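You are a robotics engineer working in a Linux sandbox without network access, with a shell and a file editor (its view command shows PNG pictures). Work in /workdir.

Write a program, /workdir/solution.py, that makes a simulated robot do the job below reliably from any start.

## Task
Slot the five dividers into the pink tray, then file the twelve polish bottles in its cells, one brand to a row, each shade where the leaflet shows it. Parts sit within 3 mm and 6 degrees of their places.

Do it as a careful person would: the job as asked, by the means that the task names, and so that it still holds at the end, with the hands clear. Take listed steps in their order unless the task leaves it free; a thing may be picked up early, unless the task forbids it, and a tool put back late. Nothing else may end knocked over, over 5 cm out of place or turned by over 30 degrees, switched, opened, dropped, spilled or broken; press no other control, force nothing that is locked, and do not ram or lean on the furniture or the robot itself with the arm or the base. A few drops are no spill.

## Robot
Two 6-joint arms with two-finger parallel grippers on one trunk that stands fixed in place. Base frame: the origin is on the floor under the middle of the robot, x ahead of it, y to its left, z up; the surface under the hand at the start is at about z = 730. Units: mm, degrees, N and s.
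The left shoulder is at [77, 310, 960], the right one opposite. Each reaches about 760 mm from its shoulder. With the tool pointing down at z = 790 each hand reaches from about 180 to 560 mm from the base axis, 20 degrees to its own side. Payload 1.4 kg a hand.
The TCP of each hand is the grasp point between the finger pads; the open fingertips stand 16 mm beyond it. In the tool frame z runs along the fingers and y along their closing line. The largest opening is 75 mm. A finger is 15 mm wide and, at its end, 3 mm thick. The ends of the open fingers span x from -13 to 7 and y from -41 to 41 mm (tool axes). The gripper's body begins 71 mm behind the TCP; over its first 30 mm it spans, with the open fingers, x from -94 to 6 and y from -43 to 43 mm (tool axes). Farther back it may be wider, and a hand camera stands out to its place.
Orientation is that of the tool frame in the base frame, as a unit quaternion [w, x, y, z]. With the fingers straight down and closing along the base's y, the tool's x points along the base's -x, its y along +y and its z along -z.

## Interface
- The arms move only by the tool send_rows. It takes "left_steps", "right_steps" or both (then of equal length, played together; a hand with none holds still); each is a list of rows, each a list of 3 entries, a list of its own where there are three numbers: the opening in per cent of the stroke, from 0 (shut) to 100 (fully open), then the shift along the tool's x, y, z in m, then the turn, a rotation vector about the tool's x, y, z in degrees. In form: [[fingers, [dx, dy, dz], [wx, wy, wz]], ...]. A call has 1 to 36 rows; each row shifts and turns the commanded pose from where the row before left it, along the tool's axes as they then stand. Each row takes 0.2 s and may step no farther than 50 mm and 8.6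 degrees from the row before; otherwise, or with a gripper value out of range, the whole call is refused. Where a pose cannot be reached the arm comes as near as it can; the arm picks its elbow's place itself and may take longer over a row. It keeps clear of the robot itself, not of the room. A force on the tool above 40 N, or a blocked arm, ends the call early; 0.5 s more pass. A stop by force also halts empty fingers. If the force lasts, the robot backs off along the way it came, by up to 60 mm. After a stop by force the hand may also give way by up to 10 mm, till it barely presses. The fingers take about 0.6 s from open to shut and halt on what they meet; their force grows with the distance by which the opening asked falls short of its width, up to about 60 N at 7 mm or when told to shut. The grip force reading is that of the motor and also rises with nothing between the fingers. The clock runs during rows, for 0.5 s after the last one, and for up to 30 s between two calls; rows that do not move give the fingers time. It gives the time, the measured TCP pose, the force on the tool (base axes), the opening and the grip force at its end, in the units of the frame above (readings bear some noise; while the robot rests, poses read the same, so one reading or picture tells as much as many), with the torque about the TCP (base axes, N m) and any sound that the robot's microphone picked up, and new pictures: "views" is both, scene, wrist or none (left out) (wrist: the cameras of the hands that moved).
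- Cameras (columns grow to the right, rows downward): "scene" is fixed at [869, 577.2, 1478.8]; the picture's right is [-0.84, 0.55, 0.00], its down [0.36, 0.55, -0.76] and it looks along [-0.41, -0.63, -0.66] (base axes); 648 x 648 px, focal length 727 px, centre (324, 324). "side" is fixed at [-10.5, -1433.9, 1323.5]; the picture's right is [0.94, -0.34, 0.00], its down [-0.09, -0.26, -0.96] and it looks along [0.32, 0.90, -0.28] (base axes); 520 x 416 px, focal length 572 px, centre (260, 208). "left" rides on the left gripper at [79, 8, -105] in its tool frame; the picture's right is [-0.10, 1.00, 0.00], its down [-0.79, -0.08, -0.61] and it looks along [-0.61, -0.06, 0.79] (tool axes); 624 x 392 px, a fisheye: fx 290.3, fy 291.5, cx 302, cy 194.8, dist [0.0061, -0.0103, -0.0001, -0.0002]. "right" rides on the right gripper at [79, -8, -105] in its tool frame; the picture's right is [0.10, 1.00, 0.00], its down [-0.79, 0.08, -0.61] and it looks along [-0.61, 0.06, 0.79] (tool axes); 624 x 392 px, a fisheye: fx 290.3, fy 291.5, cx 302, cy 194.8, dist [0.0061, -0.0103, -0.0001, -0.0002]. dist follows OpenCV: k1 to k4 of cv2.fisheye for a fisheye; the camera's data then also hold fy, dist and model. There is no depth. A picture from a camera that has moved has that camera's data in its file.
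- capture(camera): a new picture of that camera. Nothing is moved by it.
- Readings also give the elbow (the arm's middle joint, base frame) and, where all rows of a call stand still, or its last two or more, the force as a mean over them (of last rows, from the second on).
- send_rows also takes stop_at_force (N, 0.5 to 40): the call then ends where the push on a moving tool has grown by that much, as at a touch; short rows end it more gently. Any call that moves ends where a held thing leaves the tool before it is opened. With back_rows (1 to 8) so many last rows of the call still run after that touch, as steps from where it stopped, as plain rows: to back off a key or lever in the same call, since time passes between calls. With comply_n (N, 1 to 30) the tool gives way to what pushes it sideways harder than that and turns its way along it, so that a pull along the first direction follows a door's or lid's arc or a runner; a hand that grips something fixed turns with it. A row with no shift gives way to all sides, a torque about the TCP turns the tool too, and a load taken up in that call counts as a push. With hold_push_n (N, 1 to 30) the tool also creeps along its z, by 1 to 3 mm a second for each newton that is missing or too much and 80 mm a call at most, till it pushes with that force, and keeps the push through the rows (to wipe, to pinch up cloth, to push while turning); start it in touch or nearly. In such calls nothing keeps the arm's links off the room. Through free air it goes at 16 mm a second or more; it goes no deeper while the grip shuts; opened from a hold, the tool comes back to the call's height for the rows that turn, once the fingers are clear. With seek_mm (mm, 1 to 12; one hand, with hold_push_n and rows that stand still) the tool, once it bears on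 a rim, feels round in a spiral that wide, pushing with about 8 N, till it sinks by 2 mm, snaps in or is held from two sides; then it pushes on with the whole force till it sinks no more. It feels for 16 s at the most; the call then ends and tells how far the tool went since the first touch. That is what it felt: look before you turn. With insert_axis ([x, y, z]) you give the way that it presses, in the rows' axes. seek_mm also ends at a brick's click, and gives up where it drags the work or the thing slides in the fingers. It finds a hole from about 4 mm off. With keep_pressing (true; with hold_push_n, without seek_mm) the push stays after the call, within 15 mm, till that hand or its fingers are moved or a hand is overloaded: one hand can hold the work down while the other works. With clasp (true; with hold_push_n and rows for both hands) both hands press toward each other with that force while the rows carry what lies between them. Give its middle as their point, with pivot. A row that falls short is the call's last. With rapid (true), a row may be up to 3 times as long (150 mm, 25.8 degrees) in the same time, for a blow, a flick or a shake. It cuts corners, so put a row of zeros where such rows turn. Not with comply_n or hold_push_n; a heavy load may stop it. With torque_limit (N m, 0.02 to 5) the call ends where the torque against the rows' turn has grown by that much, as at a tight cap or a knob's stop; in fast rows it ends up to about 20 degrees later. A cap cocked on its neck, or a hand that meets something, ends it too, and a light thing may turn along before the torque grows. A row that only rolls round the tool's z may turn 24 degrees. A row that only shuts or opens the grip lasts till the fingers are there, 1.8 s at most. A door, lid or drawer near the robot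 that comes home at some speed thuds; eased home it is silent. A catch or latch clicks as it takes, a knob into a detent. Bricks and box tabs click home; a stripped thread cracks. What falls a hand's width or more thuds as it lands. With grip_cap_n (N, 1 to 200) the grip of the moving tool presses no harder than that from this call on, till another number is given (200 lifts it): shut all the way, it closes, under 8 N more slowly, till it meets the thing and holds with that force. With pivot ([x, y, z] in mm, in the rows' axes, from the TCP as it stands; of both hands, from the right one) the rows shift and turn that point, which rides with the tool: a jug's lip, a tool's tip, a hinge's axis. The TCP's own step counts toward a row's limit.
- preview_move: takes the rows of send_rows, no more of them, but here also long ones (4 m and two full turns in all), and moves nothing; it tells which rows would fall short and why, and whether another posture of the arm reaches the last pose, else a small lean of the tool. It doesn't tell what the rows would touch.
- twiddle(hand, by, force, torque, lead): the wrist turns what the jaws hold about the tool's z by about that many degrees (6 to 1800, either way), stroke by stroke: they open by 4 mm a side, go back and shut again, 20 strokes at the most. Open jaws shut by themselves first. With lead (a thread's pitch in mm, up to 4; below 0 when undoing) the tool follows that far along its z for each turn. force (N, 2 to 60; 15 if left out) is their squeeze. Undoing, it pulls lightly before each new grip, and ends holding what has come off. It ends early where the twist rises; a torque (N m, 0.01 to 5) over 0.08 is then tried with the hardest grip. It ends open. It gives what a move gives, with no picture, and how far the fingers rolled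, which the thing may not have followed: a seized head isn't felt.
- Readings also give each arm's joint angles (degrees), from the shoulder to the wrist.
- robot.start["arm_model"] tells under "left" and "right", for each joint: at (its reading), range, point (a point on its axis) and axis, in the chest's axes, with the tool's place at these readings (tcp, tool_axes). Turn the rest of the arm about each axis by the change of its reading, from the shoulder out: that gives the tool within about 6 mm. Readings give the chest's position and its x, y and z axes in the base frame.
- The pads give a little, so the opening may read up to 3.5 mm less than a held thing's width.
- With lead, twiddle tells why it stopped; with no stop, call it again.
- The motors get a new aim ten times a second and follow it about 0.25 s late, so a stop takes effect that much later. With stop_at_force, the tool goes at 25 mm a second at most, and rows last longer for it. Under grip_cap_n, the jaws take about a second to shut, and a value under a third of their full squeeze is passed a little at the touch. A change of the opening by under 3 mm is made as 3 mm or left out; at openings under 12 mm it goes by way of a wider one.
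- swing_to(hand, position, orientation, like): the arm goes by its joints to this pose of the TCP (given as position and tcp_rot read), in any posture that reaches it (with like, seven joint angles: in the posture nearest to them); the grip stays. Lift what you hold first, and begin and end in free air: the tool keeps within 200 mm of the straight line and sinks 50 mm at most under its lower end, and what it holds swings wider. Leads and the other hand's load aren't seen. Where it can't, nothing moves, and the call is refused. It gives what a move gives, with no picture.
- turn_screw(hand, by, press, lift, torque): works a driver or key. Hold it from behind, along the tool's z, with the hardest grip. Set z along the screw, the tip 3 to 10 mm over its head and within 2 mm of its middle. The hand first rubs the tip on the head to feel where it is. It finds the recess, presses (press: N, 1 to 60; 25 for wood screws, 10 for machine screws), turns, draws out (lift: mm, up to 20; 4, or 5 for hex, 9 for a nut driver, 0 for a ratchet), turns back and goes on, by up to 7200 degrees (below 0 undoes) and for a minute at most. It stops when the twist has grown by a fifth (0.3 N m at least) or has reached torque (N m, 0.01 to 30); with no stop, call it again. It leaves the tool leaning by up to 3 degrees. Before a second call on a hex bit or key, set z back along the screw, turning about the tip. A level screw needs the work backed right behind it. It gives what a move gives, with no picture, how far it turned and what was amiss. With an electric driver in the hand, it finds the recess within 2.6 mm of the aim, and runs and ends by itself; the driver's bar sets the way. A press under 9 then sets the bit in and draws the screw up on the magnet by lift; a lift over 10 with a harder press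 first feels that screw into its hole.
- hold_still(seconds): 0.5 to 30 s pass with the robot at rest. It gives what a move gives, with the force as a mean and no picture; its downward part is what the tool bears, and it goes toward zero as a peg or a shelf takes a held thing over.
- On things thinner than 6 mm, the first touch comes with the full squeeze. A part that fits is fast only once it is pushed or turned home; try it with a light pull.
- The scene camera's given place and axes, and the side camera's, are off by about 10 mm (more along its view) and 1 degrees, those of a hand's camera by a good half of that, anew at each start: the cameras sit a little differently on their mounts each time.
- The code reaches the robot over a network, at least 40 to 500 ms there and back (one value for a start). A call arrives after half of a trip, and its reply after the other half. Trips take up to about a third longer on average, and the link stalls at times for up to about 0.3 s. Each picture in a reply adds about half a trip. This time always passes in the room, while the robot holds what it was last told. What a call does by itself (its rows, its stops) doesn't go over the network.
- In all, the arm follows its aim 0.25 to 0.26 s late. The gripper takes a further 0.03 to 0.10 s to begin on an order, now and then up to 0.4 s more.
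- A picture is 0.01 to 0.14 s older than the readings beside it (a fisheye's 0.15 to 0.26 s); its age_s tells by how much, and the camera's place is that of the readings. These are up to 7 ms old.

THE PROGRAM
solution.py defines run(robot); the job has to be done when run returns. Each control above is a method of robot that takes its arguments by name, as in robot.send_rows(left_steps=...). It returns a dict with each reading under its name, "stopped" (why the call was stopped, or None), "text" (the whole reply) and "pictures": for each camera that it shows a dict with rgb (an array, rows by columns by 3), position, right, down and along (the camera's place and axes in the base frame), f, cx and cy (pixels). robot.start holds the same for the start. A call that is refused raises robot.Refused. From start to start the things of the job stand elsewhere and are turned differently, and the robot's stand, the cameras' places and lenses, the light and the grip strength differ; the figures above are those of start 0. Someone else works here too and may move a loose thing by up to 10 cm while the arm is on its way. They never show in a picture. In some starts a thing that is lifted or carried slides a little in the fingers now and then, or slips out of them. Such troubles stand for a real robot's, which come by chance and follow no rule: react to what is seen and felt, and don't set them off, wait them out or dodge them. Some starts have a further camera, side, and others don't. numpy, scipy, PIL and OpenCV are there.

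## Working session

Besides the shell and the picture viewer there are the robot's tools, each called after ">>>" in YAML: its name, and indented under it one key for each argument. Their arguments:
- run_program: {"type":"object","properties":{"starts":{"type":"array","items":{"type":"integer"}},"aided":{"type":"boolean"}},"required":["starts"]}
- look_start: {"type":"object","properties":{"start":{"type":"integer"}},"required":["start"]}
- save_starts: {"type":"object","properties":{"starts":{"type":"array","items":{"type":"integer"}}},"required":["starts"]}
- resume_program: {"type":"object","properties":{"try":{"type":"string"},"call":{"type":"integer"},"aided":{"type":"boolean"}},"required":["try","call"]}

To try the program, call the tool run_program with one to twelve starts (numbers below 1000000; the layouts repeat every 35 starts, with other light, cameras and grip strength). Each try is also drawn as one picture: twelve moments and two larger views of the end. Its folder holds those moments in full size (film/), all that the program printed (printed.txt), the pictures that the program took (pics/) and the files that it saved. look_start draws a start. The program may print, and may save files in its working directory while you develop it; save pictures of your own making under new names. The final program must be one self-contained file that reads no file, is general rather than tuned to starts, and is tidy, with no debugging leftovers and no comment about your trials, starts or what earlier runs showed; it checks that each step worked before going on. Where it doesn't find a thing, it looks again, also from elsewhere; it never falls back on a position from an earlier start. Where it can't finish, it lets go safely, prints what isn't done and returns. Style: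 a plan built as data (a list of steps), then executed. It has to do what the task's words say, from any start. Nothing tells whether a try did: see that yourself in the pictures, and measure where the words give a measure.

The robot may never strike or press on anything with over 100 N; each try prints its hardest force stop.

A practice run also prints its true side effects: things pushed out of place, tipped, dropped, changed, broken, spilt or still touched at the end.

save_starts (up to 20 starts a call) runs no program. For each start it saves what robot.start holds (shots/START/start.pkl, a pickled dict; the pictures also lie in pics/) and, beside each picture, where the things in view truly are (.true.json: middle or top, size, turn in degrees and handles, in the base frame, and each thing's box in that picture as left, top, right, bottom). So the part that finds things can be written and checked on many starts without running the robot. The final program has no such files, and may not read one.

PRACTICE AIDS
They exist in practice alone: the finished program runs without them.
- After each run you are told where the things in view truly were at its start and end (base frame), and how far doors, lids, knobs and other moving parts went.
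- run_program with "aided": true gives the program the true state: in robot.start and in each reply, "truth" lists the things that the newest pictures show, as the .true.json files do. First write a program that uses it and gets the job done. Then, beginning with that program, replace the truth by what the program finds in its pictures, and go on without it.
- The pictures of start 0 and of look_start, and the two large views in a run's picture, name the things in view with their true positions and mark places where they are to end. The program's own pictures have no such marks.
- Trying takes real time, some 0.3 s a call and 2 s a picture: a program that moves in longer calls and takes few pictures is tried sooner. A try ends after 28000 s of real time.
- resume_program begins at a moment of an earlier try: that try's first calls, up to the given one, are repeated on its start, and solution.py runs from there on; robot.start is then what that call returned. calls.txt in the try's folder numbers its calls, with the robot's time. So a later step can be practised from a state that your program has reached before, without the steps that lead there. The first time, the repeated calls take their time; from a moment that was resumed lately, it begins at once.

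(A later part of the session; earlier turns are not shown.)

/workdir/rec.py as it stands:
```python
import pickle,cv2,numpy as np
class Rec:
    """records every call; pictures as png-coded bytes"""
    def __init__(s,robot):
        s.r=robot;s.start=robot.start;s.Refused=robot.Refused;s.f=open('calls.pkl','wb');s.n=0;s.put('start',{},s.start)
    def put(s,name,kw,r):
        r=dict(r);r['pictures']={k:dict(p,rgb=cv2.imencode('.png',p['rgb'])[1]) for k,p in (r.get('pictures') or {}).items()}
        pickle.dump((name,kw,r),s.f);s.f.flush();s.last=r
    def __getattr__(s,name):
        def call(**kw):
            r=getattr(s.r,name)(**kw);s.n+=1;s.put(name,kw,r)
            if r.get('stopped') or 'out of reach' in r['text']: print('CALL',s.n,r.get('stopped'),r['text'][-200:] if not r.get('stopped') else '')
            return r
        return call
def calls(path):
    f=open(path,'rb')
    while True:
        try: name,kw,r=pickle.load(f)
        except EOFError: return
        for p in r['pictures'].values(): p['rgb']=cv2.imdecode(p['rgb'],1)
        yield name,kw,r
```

>>> run_program:
  starts: [362,363,364,366,367,369]
  aided: true

```text
start 362: the program ran to its end; ended at 1859 s after 680 calls; force stops 0; side effects: none; picture: runs/032_start362/film.png
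truly, at the start (base frame, mm): long divider middle [370.0, 70.0, 749.0], turned -90.0 degrees; long divider middle [407.0, 70.0, 749.0], turned -90.0 degrees; short divider middle [357.0, -100.0, 749.0], turned -90.0 degrees; short divider middle [390.0, -100.0, 749.0], turned -90.0 degrees; short divider middle [423.0, -100.0, 749.0], turned -90.0 degrees; polish bottle middle [720.0, -154.0, 746.0], turned 82.0 degrees; polish bottle middle [652.0, 55.0, 776.0], turned -14.0 degrees; polish bottle middle [729.0, -247.0, 746.0], turned -62.0 degrees; polish bottle middle [553.0, 241.0, 776.0], turned 109.0 degrees; polish bottle middle [462.0, -11.0, 778.0], turned -91.0 degrees; polish bottle middle [388.0, -338.0, 772.0], turned -39.0 degrees; polish bottle middle [642.0, 225.0, 778.0], turned 167.0 degrees; polish bottle middle [517.0, -349.0, 772.0], turned -17.0 degrees; polish bottle middle [580.0, -286.0, 772.0], turned -142.0 degrees; polish bottle middle [435.0, 232.0, 772.0], turned -173.0 degrees; polish bottle middle [707.0, -285.0, 743.0], turned 1.0 degrees
truly, at the end (base frame, mm): long divider middle [550.0, -16.0, 753.0], turned -90.0 degrees; long divider middle [509.0, -15.0, 753.0], turned -91.0 degrees; short divider middle [530.0, 25.0, 753.0], turned -1.0 degrees; short divider middle [530.0, -15.0, 753.0], turned 180.0 degrees; short divider middle [529.0, -56.0, 753.0], turned 180.0 degrees; polish bottle middle [571.0, 45.0, 780.0], turned 90.0 degrees; polish bottle middle [571.0, 6.0, 780.0], turned -87.0 degrees; polish bottle middle [570.0, -36.0, 780.0], turned 90.0 degrees; polish bottle middle [568.0, -78.0, 780.0], turned 91.0 degrees; polish bottle middle [530.0, 46.0, 782.0], turned -16.0 degrees; polish bottle middle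 [530.0, 6.0, 782.0], turned 66.0 degrees; polish bottle middle [531.0, -36.0, 782.0], turned -179.0 degrees; polish bottle middle [529.0, -77.0, 782.0], turned 15.0 degrees; polish bottle middle [490.0, 45.0, 776.0], turned -90.0 degrees; polish bottle middle [488.0, 5.0, 776.0], turned -91.0 degrees; polish bottle middle [488.0, -35.0, 776.0], turned 90.0 degrees
All dividers and bottles are in their places.

start 363: the program ran to its end; ended at 1478 s after 626 calls; force stops 0; side effects: none; picture: runs/032_start363/film.png
truly, at the start (base frame, mm): long divider middle [370.0, 70.0, 749.0], turned -90.0 degrees; long divider middle [407.0, 70.0, 749.0], turned -90.0 degrees; short divider middle [357.0, -100.0, 749.0], turned -90.0 degrees; short divider middle [390.0, -100.0, 749.0], turned -90.0 degrees; short divider middle [423.0, -100.0, 749.0], turned -90.0 degrees; polish bottle middle [611.0, -252.0, 776.0], turned -115.0 degrees; polish bottle middle [568.0, 111.0, 776.0], turned -55.0 degrees; polish bottle middle [531.0, -234.0, 776.0], turned -80.0 degrees; polish bottle middle [564.0, 252.0, 776.0], turned 63.0 degrees; polish bottle middle [482.0, 127.0, 778.0], turned 143.0 degrees; polish bottle middle [434.0, -294.0, 778.0], turned 70.0 degrees; polish bottle middle [628.0, 263.0, 778.0], turned 115.0 degrees; polish bottle middle [368.0, -224.0, 778.0], turned -62.0 degrees; polish bottle middle [711.0, -254.0, 766.0], turned -159.0 degrees; polish bottle middle [499.0, 224.0, 772.0], turned -150.0 degrees; polish bottle middle [711.0, -194.0, 743.0], turned -92.0 degrees
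truly, at the end (base frame, mm): long divider middle [531.0, -17.0, 753.0], turned -91.0 degrees; long divider middle [490.0, -17.0, 753.0], turned -90.0 degrees; short divider middle [510.0, -57.0, 753.0], turned 180.0 degrees; short divider middle [511.0, 24.0, 753.0], turned -1.0 degrees; short divider middle [510.0, -17.0, 753.0], turned 179.0 degrees; polish bottle middle [551.0, 44.0, 780.0], turned -91.0 degrees; polish bottle middle [552.0, 3.0, 780.0], turned -92.0 degrees; polish bottle middle [551.0, -36.0, 780.0], turned -91.0 degrees; polish bottle middle [551.0, -76.0, 780.0], turned 88.0 degrees; polish bottle middle [509.0, 45.0, 782.0], turned -134.0 degrees; polish bottle middle [510.0, 4.0, 782.0], turned 159.0 degrees; polish bottle middle [510.0, -36.0, 782.0], turned 39.0 degrees; polish bottle middle [510.0, -79.0, 782.0], turned 12.0 degrees; polish bottle middle [471.0, 45.0, 776.0], turned -179.0 degrees; polish bottle middle [470.0, 5.0, 776.0], turned 179.0 degrees; polish bottle middle [468.0, -38.0, 776.0], turned 178.0 degrees
Trouble: the orange would not go in
All dividers and bottles are in their places.

start 364: the program ran to its end; ended at 1214 s after 461 calls; force stops 0; side effects: none; picture: runs/032_start364/film.png
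truly, at the start (base frame, mm): long divider middle [320.0, 20.0, 749.0], turned -90.0 degrees; long divider middle [357.0, 20.0, 749.0], turned -90.0 degrees; short divider middle [307.0, -150.0, 749.0], turned -90.0 degrees; short divider middle [340.0, -150.0, 749.0], turned -90.0 degrees; short divider middle [373.0, -150.0, 749.0], turned -90.0 degrees; polish bottle middle [667.0, -354.0, 745.0], turned 55.0 degrees; polish bottle middle [656.0, -74.0, 745.0], turned 124.0 degrees; polish bottle middle [622.0, -216.0, 770.0], turned -94.0 degrees; polish bottle middle [415.0, 157.0, 776.0], turned 167.0 degrees; polish bottle middle [401.0, 66.0, 778.0], turned 160.0 degrees; polish bottle middle [320.0, -318.0, 778.0], turned -64.0 degrees; polish bottle middle [586.0, 199.0, 778.0], turned -66.0 degrees; polish bottle middle [554.0, -407.0, 772.0], turned -49.0 degrees; polish bottle middle [486.0, -266.0, 772.0], turned -65.0 degrees; polish bottle middle [420.0, 204.0, 772.0], turned 172.0 degrees; polish bottle middle [534.0, -243.0, 772.0], turned 48.0 degrees
truly, at the end (base frame, mm): long divider middle [523.0, -67.0, 753.0], turned -90.0 degrees; long divider middle [482.0, -67.0, 753.0], turned -90.0 degrees; short divider middle [503.0, -67.0, 753.0], turned -180.0 degrees; short divider middle [502.0, -26.0, 753.0], turned -180.0 degrees; short divider middle [502.0, -108.0, 753.0], turned -180.0 degrees; polish bottle middle [543.0, -6.0, 780.0], turned 90.0 degrees; polish bottle middle [544.0, -47.0, 780.0], turned 91.0 degrees; polish bottle middle [544.0, -86.0, 780.0], turned -91.0 degrees; polish bottle middle [543.0, -127.0, 780.0], turned 90.0 degrees; polish bottle middle [503.0, -5.0, 782.0], turned 129.0 degrees; polish bottle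 middle [503.0, -46.0, 782.0], turned -139.0 degrees; polish bottle middle [502.0, -88.0, 782.0], turned -51.0 degrees; polish bottle middle [504.0, -129.0, 782.0], turned -34.0 degrees; polish bottle middle [462.0, -5.0, 776.0], turned -88.0 degrees; polish bottle middle [461.0, -46.0, 776.0], turned -92.0 degrees; polish bottle middle [462.0, -88.0, 776.0], turned -1.0 degrees
All dividers and bottles are in their places.

start 366: the program ran to its end; ended at 1112 s after 442 calls; force stops 0; side effects: none; picture: runs/032_start366/film.png
truly, at the start (base frame, mm): long divider middle [270.0, 170.0, 749.0], turned -90.0 degrees; long divider middle [307.0, 170.0, 749.0], turned -90.0 degrees; short divider middle [257.0, 0.0, 749.0], turned -90.0 degrees; short divider middle [290.0, 0.0, 749.0], turned -90.0 degrees; short divider middle [323.0, 0.0, 749.0], turned -90.0 degrees; polish bottle middle [529.0, -122.0, 776.0], turned -38.0 degrees; polish bottle middle [552.0, 167.0, 776.0], turned -15.0 degrees; polish bottle middle [589.0, -189.0, 770.0], turned -27.0 degrees; polish bottle middle [440.0, 325.0, 776.0], turned -76.0 degrees; polish bottle middle [353.0, 178.0, 778.0], turned -39.0 degrees; polish bottle middle [343.0, -156.0, 778.0], turned -51.0 degrees; polish bottle middle [493.0, 330.0, 778.0], turned 30.0 degrees; polish bottle middle [516.0, -267.0, 742.0], turned 3.0 degrees; polish bottle middle [594.0, -120.0, 766.0], turned -174.0 degrees; polish bottle middle [357.0, 351.0, 772.0], turned 37.0 degrees; polish bottle middle [528.0, -66.0, 772.0], turned 171.0 degrees
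truly, at the end (base frame, mm): long divider middle [472.0, 85.0, 753.0], turned -90.0 degrees; long divider middle [431.0, 84.0, 753.0], turned -90.0 degrees; short divider middle [452.0, 44.0, 753.0], turned 1.0 degrees; short divider middle [452.0, 126.0, 753.0], turned 0.0 degrees; short divider middle [452.0, 85.0, 753.0], turned 1.0 degrees; polish bottle middle [494.0, 147.0, 780.0], turned -89.0 degrees; polish bottle middle [493.0, 105.0, 780.0], turned -88.0 degrees; polish bottle middle [493.0, 65.0, 780.0], turned 90.0 degrees; polish bottle middle [493.0, 23.0, 780.0], turned -89.0 degrees; polish bottle middle [451.0, 145.0, 782.0], turned -128.0 degrees; polish bottle middle [452.0, 105.0, 782.0], turned -62.0 degrees; polish bottle middle [453.0, 65.0, 782.0], turned -62.0 degrees; polish bottle middle [454.0, 23.0, 782.0], turned -101.0 degrees; polish bottle middle [411.0, 146.0, 776.0], turned -180.0 degrees; polish bottle middle [412.0, 104.0, 776.0], turned 1.0 degrees; polish bottle middle [412.0, 64.0, 776.0], turned -179.0 degrees
All dividers and bottles are in their places.

start 367: the program ran to its end; ended at 244 s after 95 calls; force stops 0; side effects: none; picture: runs/032_start367/film.png
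truly, at the start (base frame, mm): long divider middle [220.0, 20.0, 749.0], turned -90.0 degrees; long divider middle [257.0, 20.0, 749.0], turned -90.0 degrees; short divider middle [207.0, -150.0, 749.0], turned -90.0 degrees; short divider middle [240.0, -150.0, 749.0], turned -90.0 degrees; short divider middle [273.0, -150.0, 749.0], turned -90.0 degrees; polish bottle middle [417.0, -211.0, 776.0], turned 171.0 degrees; polish bottle middle [475.0, 57.0, 776.0], turned 48.0 degrees; polish bottle middle [494.0, -224.0, 776.0], turned -112.0 degrees; polish bottle middle [367.0, 184.0, 776.0], turned -166.0 degrees; polish bottle middle [355.0, 79.0, 778.0], turned 160.0 degrees; polish bottle middle [350.0, -414.0, 742.0], turned 172.0 degrees; polish bottle middle [490.0, 166.0, 778.0], turned 106.0 degrees; polish bottle middle [385.0, -342.0, 778.0], turned 63.0 degrees; polish bottle middle [540.0, -326.0, 766.0], turned 178.0 degrees; polish bottle middle [452.0, 215.0, 772.0], turned 178.0 degrees; polish bottle middle [478.0, -316.0, 772.0], turned 13.0 degrees
truly, at the end (base frame, mm): long divider middle [427.0, -66.0, 753.0], turned -90.0 degrees; long divider middle [257.0, 20.0, 749.0], turned -90.0 degrees; short divider middle [207.0, -150.0, 749.0], turned -90.0 degrees; short divider middle [240.0, -150.0, 749.0], turned -90.0 degrees; short divider middle [273.0, -150.0, 749.0], turned -90.0 degrees; polish bottle middle [417.0, -211.0, 776.0], turned 171.0 degrees; polish bottle middle [475.0, 57.0, 776.0], turned 49.0 degrees; polish bottle middle [494.0, -224.0, 776.0], turned -112.0 degrees; polish bottle middle [367.0, 184.0, 776.0], turned -166.0 degrees; polish bottle middle [355.0, 79.0, 778.0], turned 160.0 degrees; polish bottle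 middle [350.0, -414.0, 742.0], turned 172.0 degrees; polish bottle middle [490.0, 166.0, 778.0], turned 106.0 degrees; polish bottle middle [385.0, -342.0, 778.0], turned 63.0 degrees; polish bottle middle [540.0, -326.0, 766.0], turned 178.0 degrees; polish bottle middle [452.0, 215.0, 772.0], turned 178.0 degrees; polish bottle middle [478.0, -316.0, 772.0], turned 13.0 degrees
Not in place: long divider 2, short divider 1, short divider 2, short divider 3, red, grey, pink, blue, orange, white, purple, green, yellow, teal, brown, black

start 369: the program ran to its end; ended at 1718 s after 631 calls; force stops 0; side effects: none; picture: runs/032_start369/film.png
truly, at the start (base frame, mm): long divider middle [320.0, 170.0, 749.0], turned -90.0 degrees; long divider middle [357.0, 170.0, 749.0], turned -90.0 degrees; short divider middle [307.0, 0.0, 749.0], turned -90.0 degrees; short divider middle [340.0, 0.0, 749.0], turned -90.0 degrees; short divider middle [373.0, 0.0, 749.0], turned -90.0 degrees; polish bottle middle [548.0, -95.0, 776.0], turned -142.0 degrees; polish bottle middle [407.0, 13.0, 776.0], turned -6.0 degrees; polish bottle middle [531.0, -152.0, 776.0], turned 163.0 degrees; polish bottle middle [490.0, 325.0, 776.0], turned -76.0 degrees; polish bottle middle [394.0, 208.0, 778.0], turned -138.0 degrees; polish bottle middle [360.0, -165.0, 778.0], turned -63.0 degrees; polish bottle middle [540.0, 320.0, 778.0], turned 81.0 degrees; polish bottle middle [668.0, -202.0, 742.0], turned 89.0 degrees; polish bottle middle [645.0, -112.0, 755.0], turned 169.0 degrees; polish bottle middle [436.0, 307.0, 772.0], turned 22.0 degrees; polish bottle middle [602.0, -149.0, 772.0], turned 42.0 degrees
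truly, at the end (base frame, mm): long divider middle [521.0, 87.0, 753.0], turned -89.0 degrees; long divider middle [480.0, 86.0, 753.0], turned 91.0 degrees; short divider middle [501.0, 45.0, 753.0], turned 1.0 degrees; short divider middle [501.0, 86.0, 753.0], turned 1.0 degrees; short divider middle [501.0, 127.0, 753.0], turned 1.0 degrees; polish bottle middle [540.0, 148.0, 780.0], turned -91.0 degrees; polish bottle middle [542.0, 108.0, 780.0], turned -91.0 degrees; polish bottle middle [541.0, 67.0, 780.0], turned 90.0 degrees; polish bottle middle [542.0, 25.0, 780.0], turned -90.0 degrees; polish bottle middle [500.0, 148.0, 782.0], turned -48.0 degrees; polish bottle middle [502.0, 107.0, 782.0], turned -16.0 degrees; polish bottle middle [500.0, 65.0, 782.0], turned 81.0 degrees; polish bottle middle [502.0, 25.0, 782.0], turned 104.0 degrees; polish bottle middle [460.0, 147.0, 776.0], turned 1.0 degrees; polish bottle middle [458.0, 106.0, 776.0], turned 92.0 degrees; polish bottle middle [459.0, 67.0, 776.0], turned 180.0 degrees
Trouble: the yellow is not where it was
All dividers and bottles are in their places.
```

```bash
cd /workdir && export OMP_NUM_THREADS=1 OPENBLAS_NUM_THREADS=1; python3 ev.py 032; python3 mv.py 032 | grep -v ' d\[ *-\?[0-3] *-\?[0-3] *-\?[01]\] yaw[+-][01] '; for r in runs/032_*; do echo $r $(grep -c MOVE $r/log.txt) moves, $(grep -c ' sound ' $r/log.txt) soundings; grep -h 'MISHAP\|CHECK\|FAILED' $r/log.txt | cut -c1-200; done; grep -v ' look ' runs/032_start367/log.txt | cut -c1-200
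```

```text
032_start362 5d 11b yaw -0: 0.8/0 1.2/3 0.5/0 2.3/1 0.1 0.9 1.6 0.2 1.7/0 0.9/-1 0.7/0
032_start363 5d 11b yaw -1: 1.1/-0 0.5/-1 1.7/-0 2.7/-1 2.0 0.7 1.3 0.7 1.0/2 1.0/-0 1.6/-1
032_start364 5d 11b yaw 0: 0.6/0 0.8/1 1.6/-1 1.6/0 0.8 0.8 0.6 1.7 0.8/2 0.6/-2 0.8/-1
032_start366 5d 11b yaw 0: 1.6/1 0.6/2 0.5/-0 0.5/1 1.4 0.4 1.3 1.9 0.5/-0 1.7/1 1.1/1
032_start367 5d 11b yaw -39: OUT OUT OUT OUT OUT OUT OUT OUT OUT OUT OUT
032_start369 5d 11b yaw 1: 0.8/-2 0.8/-2 1.3/-1 1.0/-1 0.4 1.6 1.4 0.3 1.3/0 1.4/1 2.3/-1
032_start362
  140..141 long di26.0 [530 -23 753] d[21  7  0] yaw+10 tilt+0 hand r 87
  140..141 long di26.0 [491 -15 753] d[19  0  0] yaw+10 tilt+0 hand r 84
  140..141 short d26.0 [517  21 754] d[13  4 -1] yaw+9 tilt+0 hand r 123
  140..141 short d26.0 [512 -20 753] d[19  5  0] yaw+10 tilt+0 hand r 82
  271..272 polish 72.0 [365 240 749] d[0 0 0] yaw+12 tilt+0 hand r 165
  273..274 polish 72.0 [365 240 749] d[0 0 0] yaw-6 tilt+0 hand r 165
  274..275 polish 80.0 [493 144 752] d[0 0 0] yaw-7 tilt+0 hand r 53
  287..288 polish 72.0 [365 240 749] d[0 0 0] yaw-5 tilt+0 hand l 159
  294..295 polish 72.0 [365 240 749] d[0 0 0] yaw+22 tilt+0 hand l 88
032_start363
  74..75 long di26.0 [533 -26 753] d[1 8 0] yaw+8 tilt+0 hand r 95
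  74..75 long di26.0 [492 -20 753] d[1 3 0] yaw+8 tilt+0 hand r 81
032_start364
032_start366

032_start367

032_start369
runs/032_start362 31 moves, 4 soundings
170 CHECK [] [True, True, True, True] [0.3 0.2 0.3 0.4 0.2]
611 CHECK ['yellow'] [True, True, True, True] [1.1 0.4 0.7 1.6 1.2 0.4 1.2 0.6 0.9 2.1 0.5 1.8]
628 CHECK ['yellow'] [True, True, True, True] [1.2 0.5 0.6 1.7 1.2 0.4 1.3 0.5 0.9 2.1 0.5 1.8]
654 CHECK ['yellow'] [True, True, True, True] [1.2 0.4 0.6 1.6 1.2 0.5 1.3 0.6 0.9 2.7 0.5 1.7]
runs/032_start363 26 moves, 5 soundings
164 CHECK [] [True, True, True, True] [0.2 0.3 0.3 0.5 0.3]
407 MISHAP the orange would not go in
589 CHECK ['blue'] [True, True, True, True] [1.3 0.5 1.4 2.6 1.  1.7 1.  0.6 1.3 1.5 1.7 1.1]
625 CHECK [] [True, True, True, True] [1.4 0.5 1.3 2.  1.  1.6 0.9 0.6 1.2 1.5 1.7 1. ]
runs/032_start364 21 moves, 0 soundings
120 CHECK [] [True, True, True, True] [0.3 0.3 0.2 0.3 0.2]
460 CHECK [] [True, True, True, True] [0.4 0.5 1.4 1.4 0.9 0.6 0.9 1.6 0.4 0.8 0.8 1.3]
runs/032_start366 20 moves, 0 soundings
115 CHECK [] [True, True, True, True] [0.4 0.3 0.4 0.5 0.5]
396 CHECK ['yellow'] [True, True, True, True] [0.3 0.2 0.5 1.8 1.6 1.7 0.9 1.  1.5 0.9 1.3 2.1]
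414 CHECK ['yellow'] [True, True, True, True] [0.3 0.2 0.5 1.8 1.6 1.8 1.  1.  1.6 0.9 1.4 2.2]
440 CHECK [] [True, True, True, True] [0.3 0.3 0.5 1.8 1.6 1.8 0.7 1.  1.5 0.9 1.3 0.3]
runs/032_start367 1 moves, 0 soundings
94 FAILED is_seated long divider 2 False
runs/032_start369 32 moves, 2 soundings
147 CHECK [] [True, True, True, True] [0.4 0.4 0.3 0.4 0.6]
301 MISHAP the yellow is not where it was
630 CHECK [] [True, True, True, True] [0.8 0.9 0.8 0.5 1.  0.9 1.1 0.2 0.9 1.7 1.2 1.2]
28 found long divider 1 (array([277. , -42.2, 749. ]), array([-0., -0.,  1.]))
28 found long divider 2 None
28 found short divider 1 None
28 found short divider 2 None
28 found short divider 3 None
28 found red (array([ 462.7, -282.4,  776. ]), array([-0., -0.,  1.]))
28 found grey (array([538.8,  64.6, 776. ]), array([-0.,  0.,  1.]))
28 found pink (array([ 538.5, -299. ,  776. ]), array([-0.,  0.,  1.]))
28 found blue (array([438. , 195.6, 776. ]), array([-0., -0.,  1.]))
28 found orange (array([419.1,  92.2, 778. ]), array([0., 0., 1.]))
28 found white (array([194.1, 151.8, 741.6]), array([-0.9, -0.4, -0.1]))
28 found purple (array([558.9, 171.9, 778. ]), array([-0., -0.,  1.]))
28 found green (array([ 427.6, -410.7,  772. ]), array([0., 0., 1.]))
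28 found yellow (array([ 579.6, -401.5,  766. ]), array([-0.,  0.,  1.]))
28 found teal (array([524.3, 222.1, 772. ]), array([-0., -0.,  1.]))
28 found brown (array([ 518.8, -388.8,  770.7]), array([-0.,  0.,  1.]))
28 found black (array([327. , 241.2, 772. ]), array([-0.,  0.,  1.]))
28 MOVE long divider 1 right 1.4 grip [-22.8   0.   28. ] [ 0.1  0.  -1. ] to [ 478.3 -136.   740. ] [0. 0. 1.]
31 recognise long divider 1 [-0.2  1.1 -0.  -0.   0.  -0.2] 0.89 80
32 take long divider 1 miss [-0.3  0.6  1.8  0.2  0.  -0.3] q [ 63.9  34.4 111.5  29.1  85.8 -25.7]
33 width 1.8/2.0
36 held [-0.7  0.1  0.1  0.  -0.   0. ] 0.67 20 w 1.8
36 over [-0.4 -0.6 -1.2 -0.4 -0.8 -2.5]
38 held [-0.  0.  0.  0. -0.  0.] 0.67 20 w 1.8
38 down 1 [ 0.5  1.   0.1  0.5  1.1 -0.4] felt [ 0.4  0.9 -0.3]
39 down 2 [ 2.7  0.8 -0.7  2.7  1.   1.1] felt [2.7 0.9 0.2]
40 down 3 [ 0.3 -1.7 -0.3  0.3 -1.3  0. ] felt [ 0.3 -1.5 -0.2]
43 recognise long divider 1 [-1.1  0.7 -0.3 -0.4  0.1 -0.1] 0.80 74
43 DONE is_seated long divider 1 [0.6 0.3]
69 recognise red [-0.8  1.   0.   0.   0.  -0. ] 0.48 278
69 recognise grey [-0.1 -1.4  0.   0.  -0.   0. ] 0.48 483
69 recognise pink [ 0.   1.3 -0.  -0.  -0.  -0. ] 0.52 278
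69 recognise blue [-0.7  0.1  0.   0.   0.   0. ] 0.50 175
69 recognise orange [ 0.3 -0.9 -0.   0.   0.   0. ] 0.47 336
69 recognise white [ 3.8  0.8 -0.  -0.   0.  -0. ] 0.09 35
69 recognise purple [ 0.4 -0.5  0.  -0.  -0.   0. ] 0.67 435
69 recognise green [-0.4 -3.5 -0.   0.   0.   0. ] 0.39 233
69 recognise yellow [ 0.7 -1.5  0.   0.  -0.  -0. ] 0.62 211
69 recognise teal [-0.4  0.5  0.  -0.  -0.  -0. ] 0.79 160
69 recognise brown [ 2.6 -3.7 -4.7  0.1  1.2  0. ] 0.65 154
69 recognise black [ 0.1  0.4 -0.  -0.   0.  -0. ] 0.50 137
69 found long divider 2 None
69 found short divider 1 (array([ 291.9, -131.8,  749. ]), array([-0., -0.,  1.]))
69 found short divider 2 (array([ 325. , -133.7,  749. ]), array([0., 0., 1.]))
69 found short divider 3 (array([316.8,  16. , 749. ]), array([-0., -0.,  1.]))
69 found white None
94 recognise short divider 1 [ 0.  0.  0. -0. -0.  0.] 0.76 212
94 recognise short divider 2 [ 0.2  0.4 -0.   0.  -0.  -0. ] 0.70 245
94 recognise short divider 3 [ 0.   0.2  0.  -0.   0.  -0.1] 0.76 265
94 recognise red [ 0.  0. -0.  0. -0. -0.] 0.36 423
94 recognise grey [ 0.1  0.1 -0.   0.  -0.   0. ] 0.53 548
94 recognise pink [ 0.1  0.  -0.   0.  -0.  -0. ] 0.60 364
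94 recognise blue [-0.1 -0.  -0.  -0.   0.   0. ] 0.55 218
94 recognise orange [ 0.6 -0.8 -0.   0.  -0.   0. ] 0.63 458
94 recognise white [ 3.8  0.8 -0.  -0.   0.  -0. ] 0.09 35
94 recognise purple [ 0.1  0.1 -0.  -0.  -0.  -0. ] 0.75 517
94 recognise green [-0.2  0.1  0.  -0.  -0.   0. ] 0.33 298
94 recognise yellow [ 0.1  0.3 -0.  -0.   0.  -0. ] 0.57 306
94 recognise teal [ 0.2 -0.1 -0.  -0.  -0.  -0. ] 0.76 224
94 recognise brown [-0.4 -0.3  0.   0.  -0.   0. ] 0.52 318
94 recognise black [-0.3 -0.  -0.   0.   0.  -0. ] 0.55 198
94 found long divider 2 None
94 found white (array([ 385.4, -481.6,  741.6]), array([-0.2, -1. , -0.1]))
94 FAILED is_seated long divider 2 False
```

```bash
cd /workdir; wc -l src/*.py; ls runs | tail -15
```

```text
   180 src/a_geometry.py
   160 src/b_view.py
   115 src/c_board.py
    82 src/d_hand.py
   166 src/e_arm.py
   136 src/f_table.py
    49 src/g_solids.py
   119 src/h_things.py
   112 src/i_divider.py
   250 src/j_bottle.py
    76 src/k_leaflet.py
   111 src/l_search.py
   147 src/m_space.py
   181 src/n_scene.py
   428 src/o_worker.py
  2312 total
030_start355
030_start368
030_start381
031_start355
031_start357
031_start359
031_start360
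031_start361
031_start368
032_start362
032_start363
032_start364
032_start366
032_start367
032_start369
```

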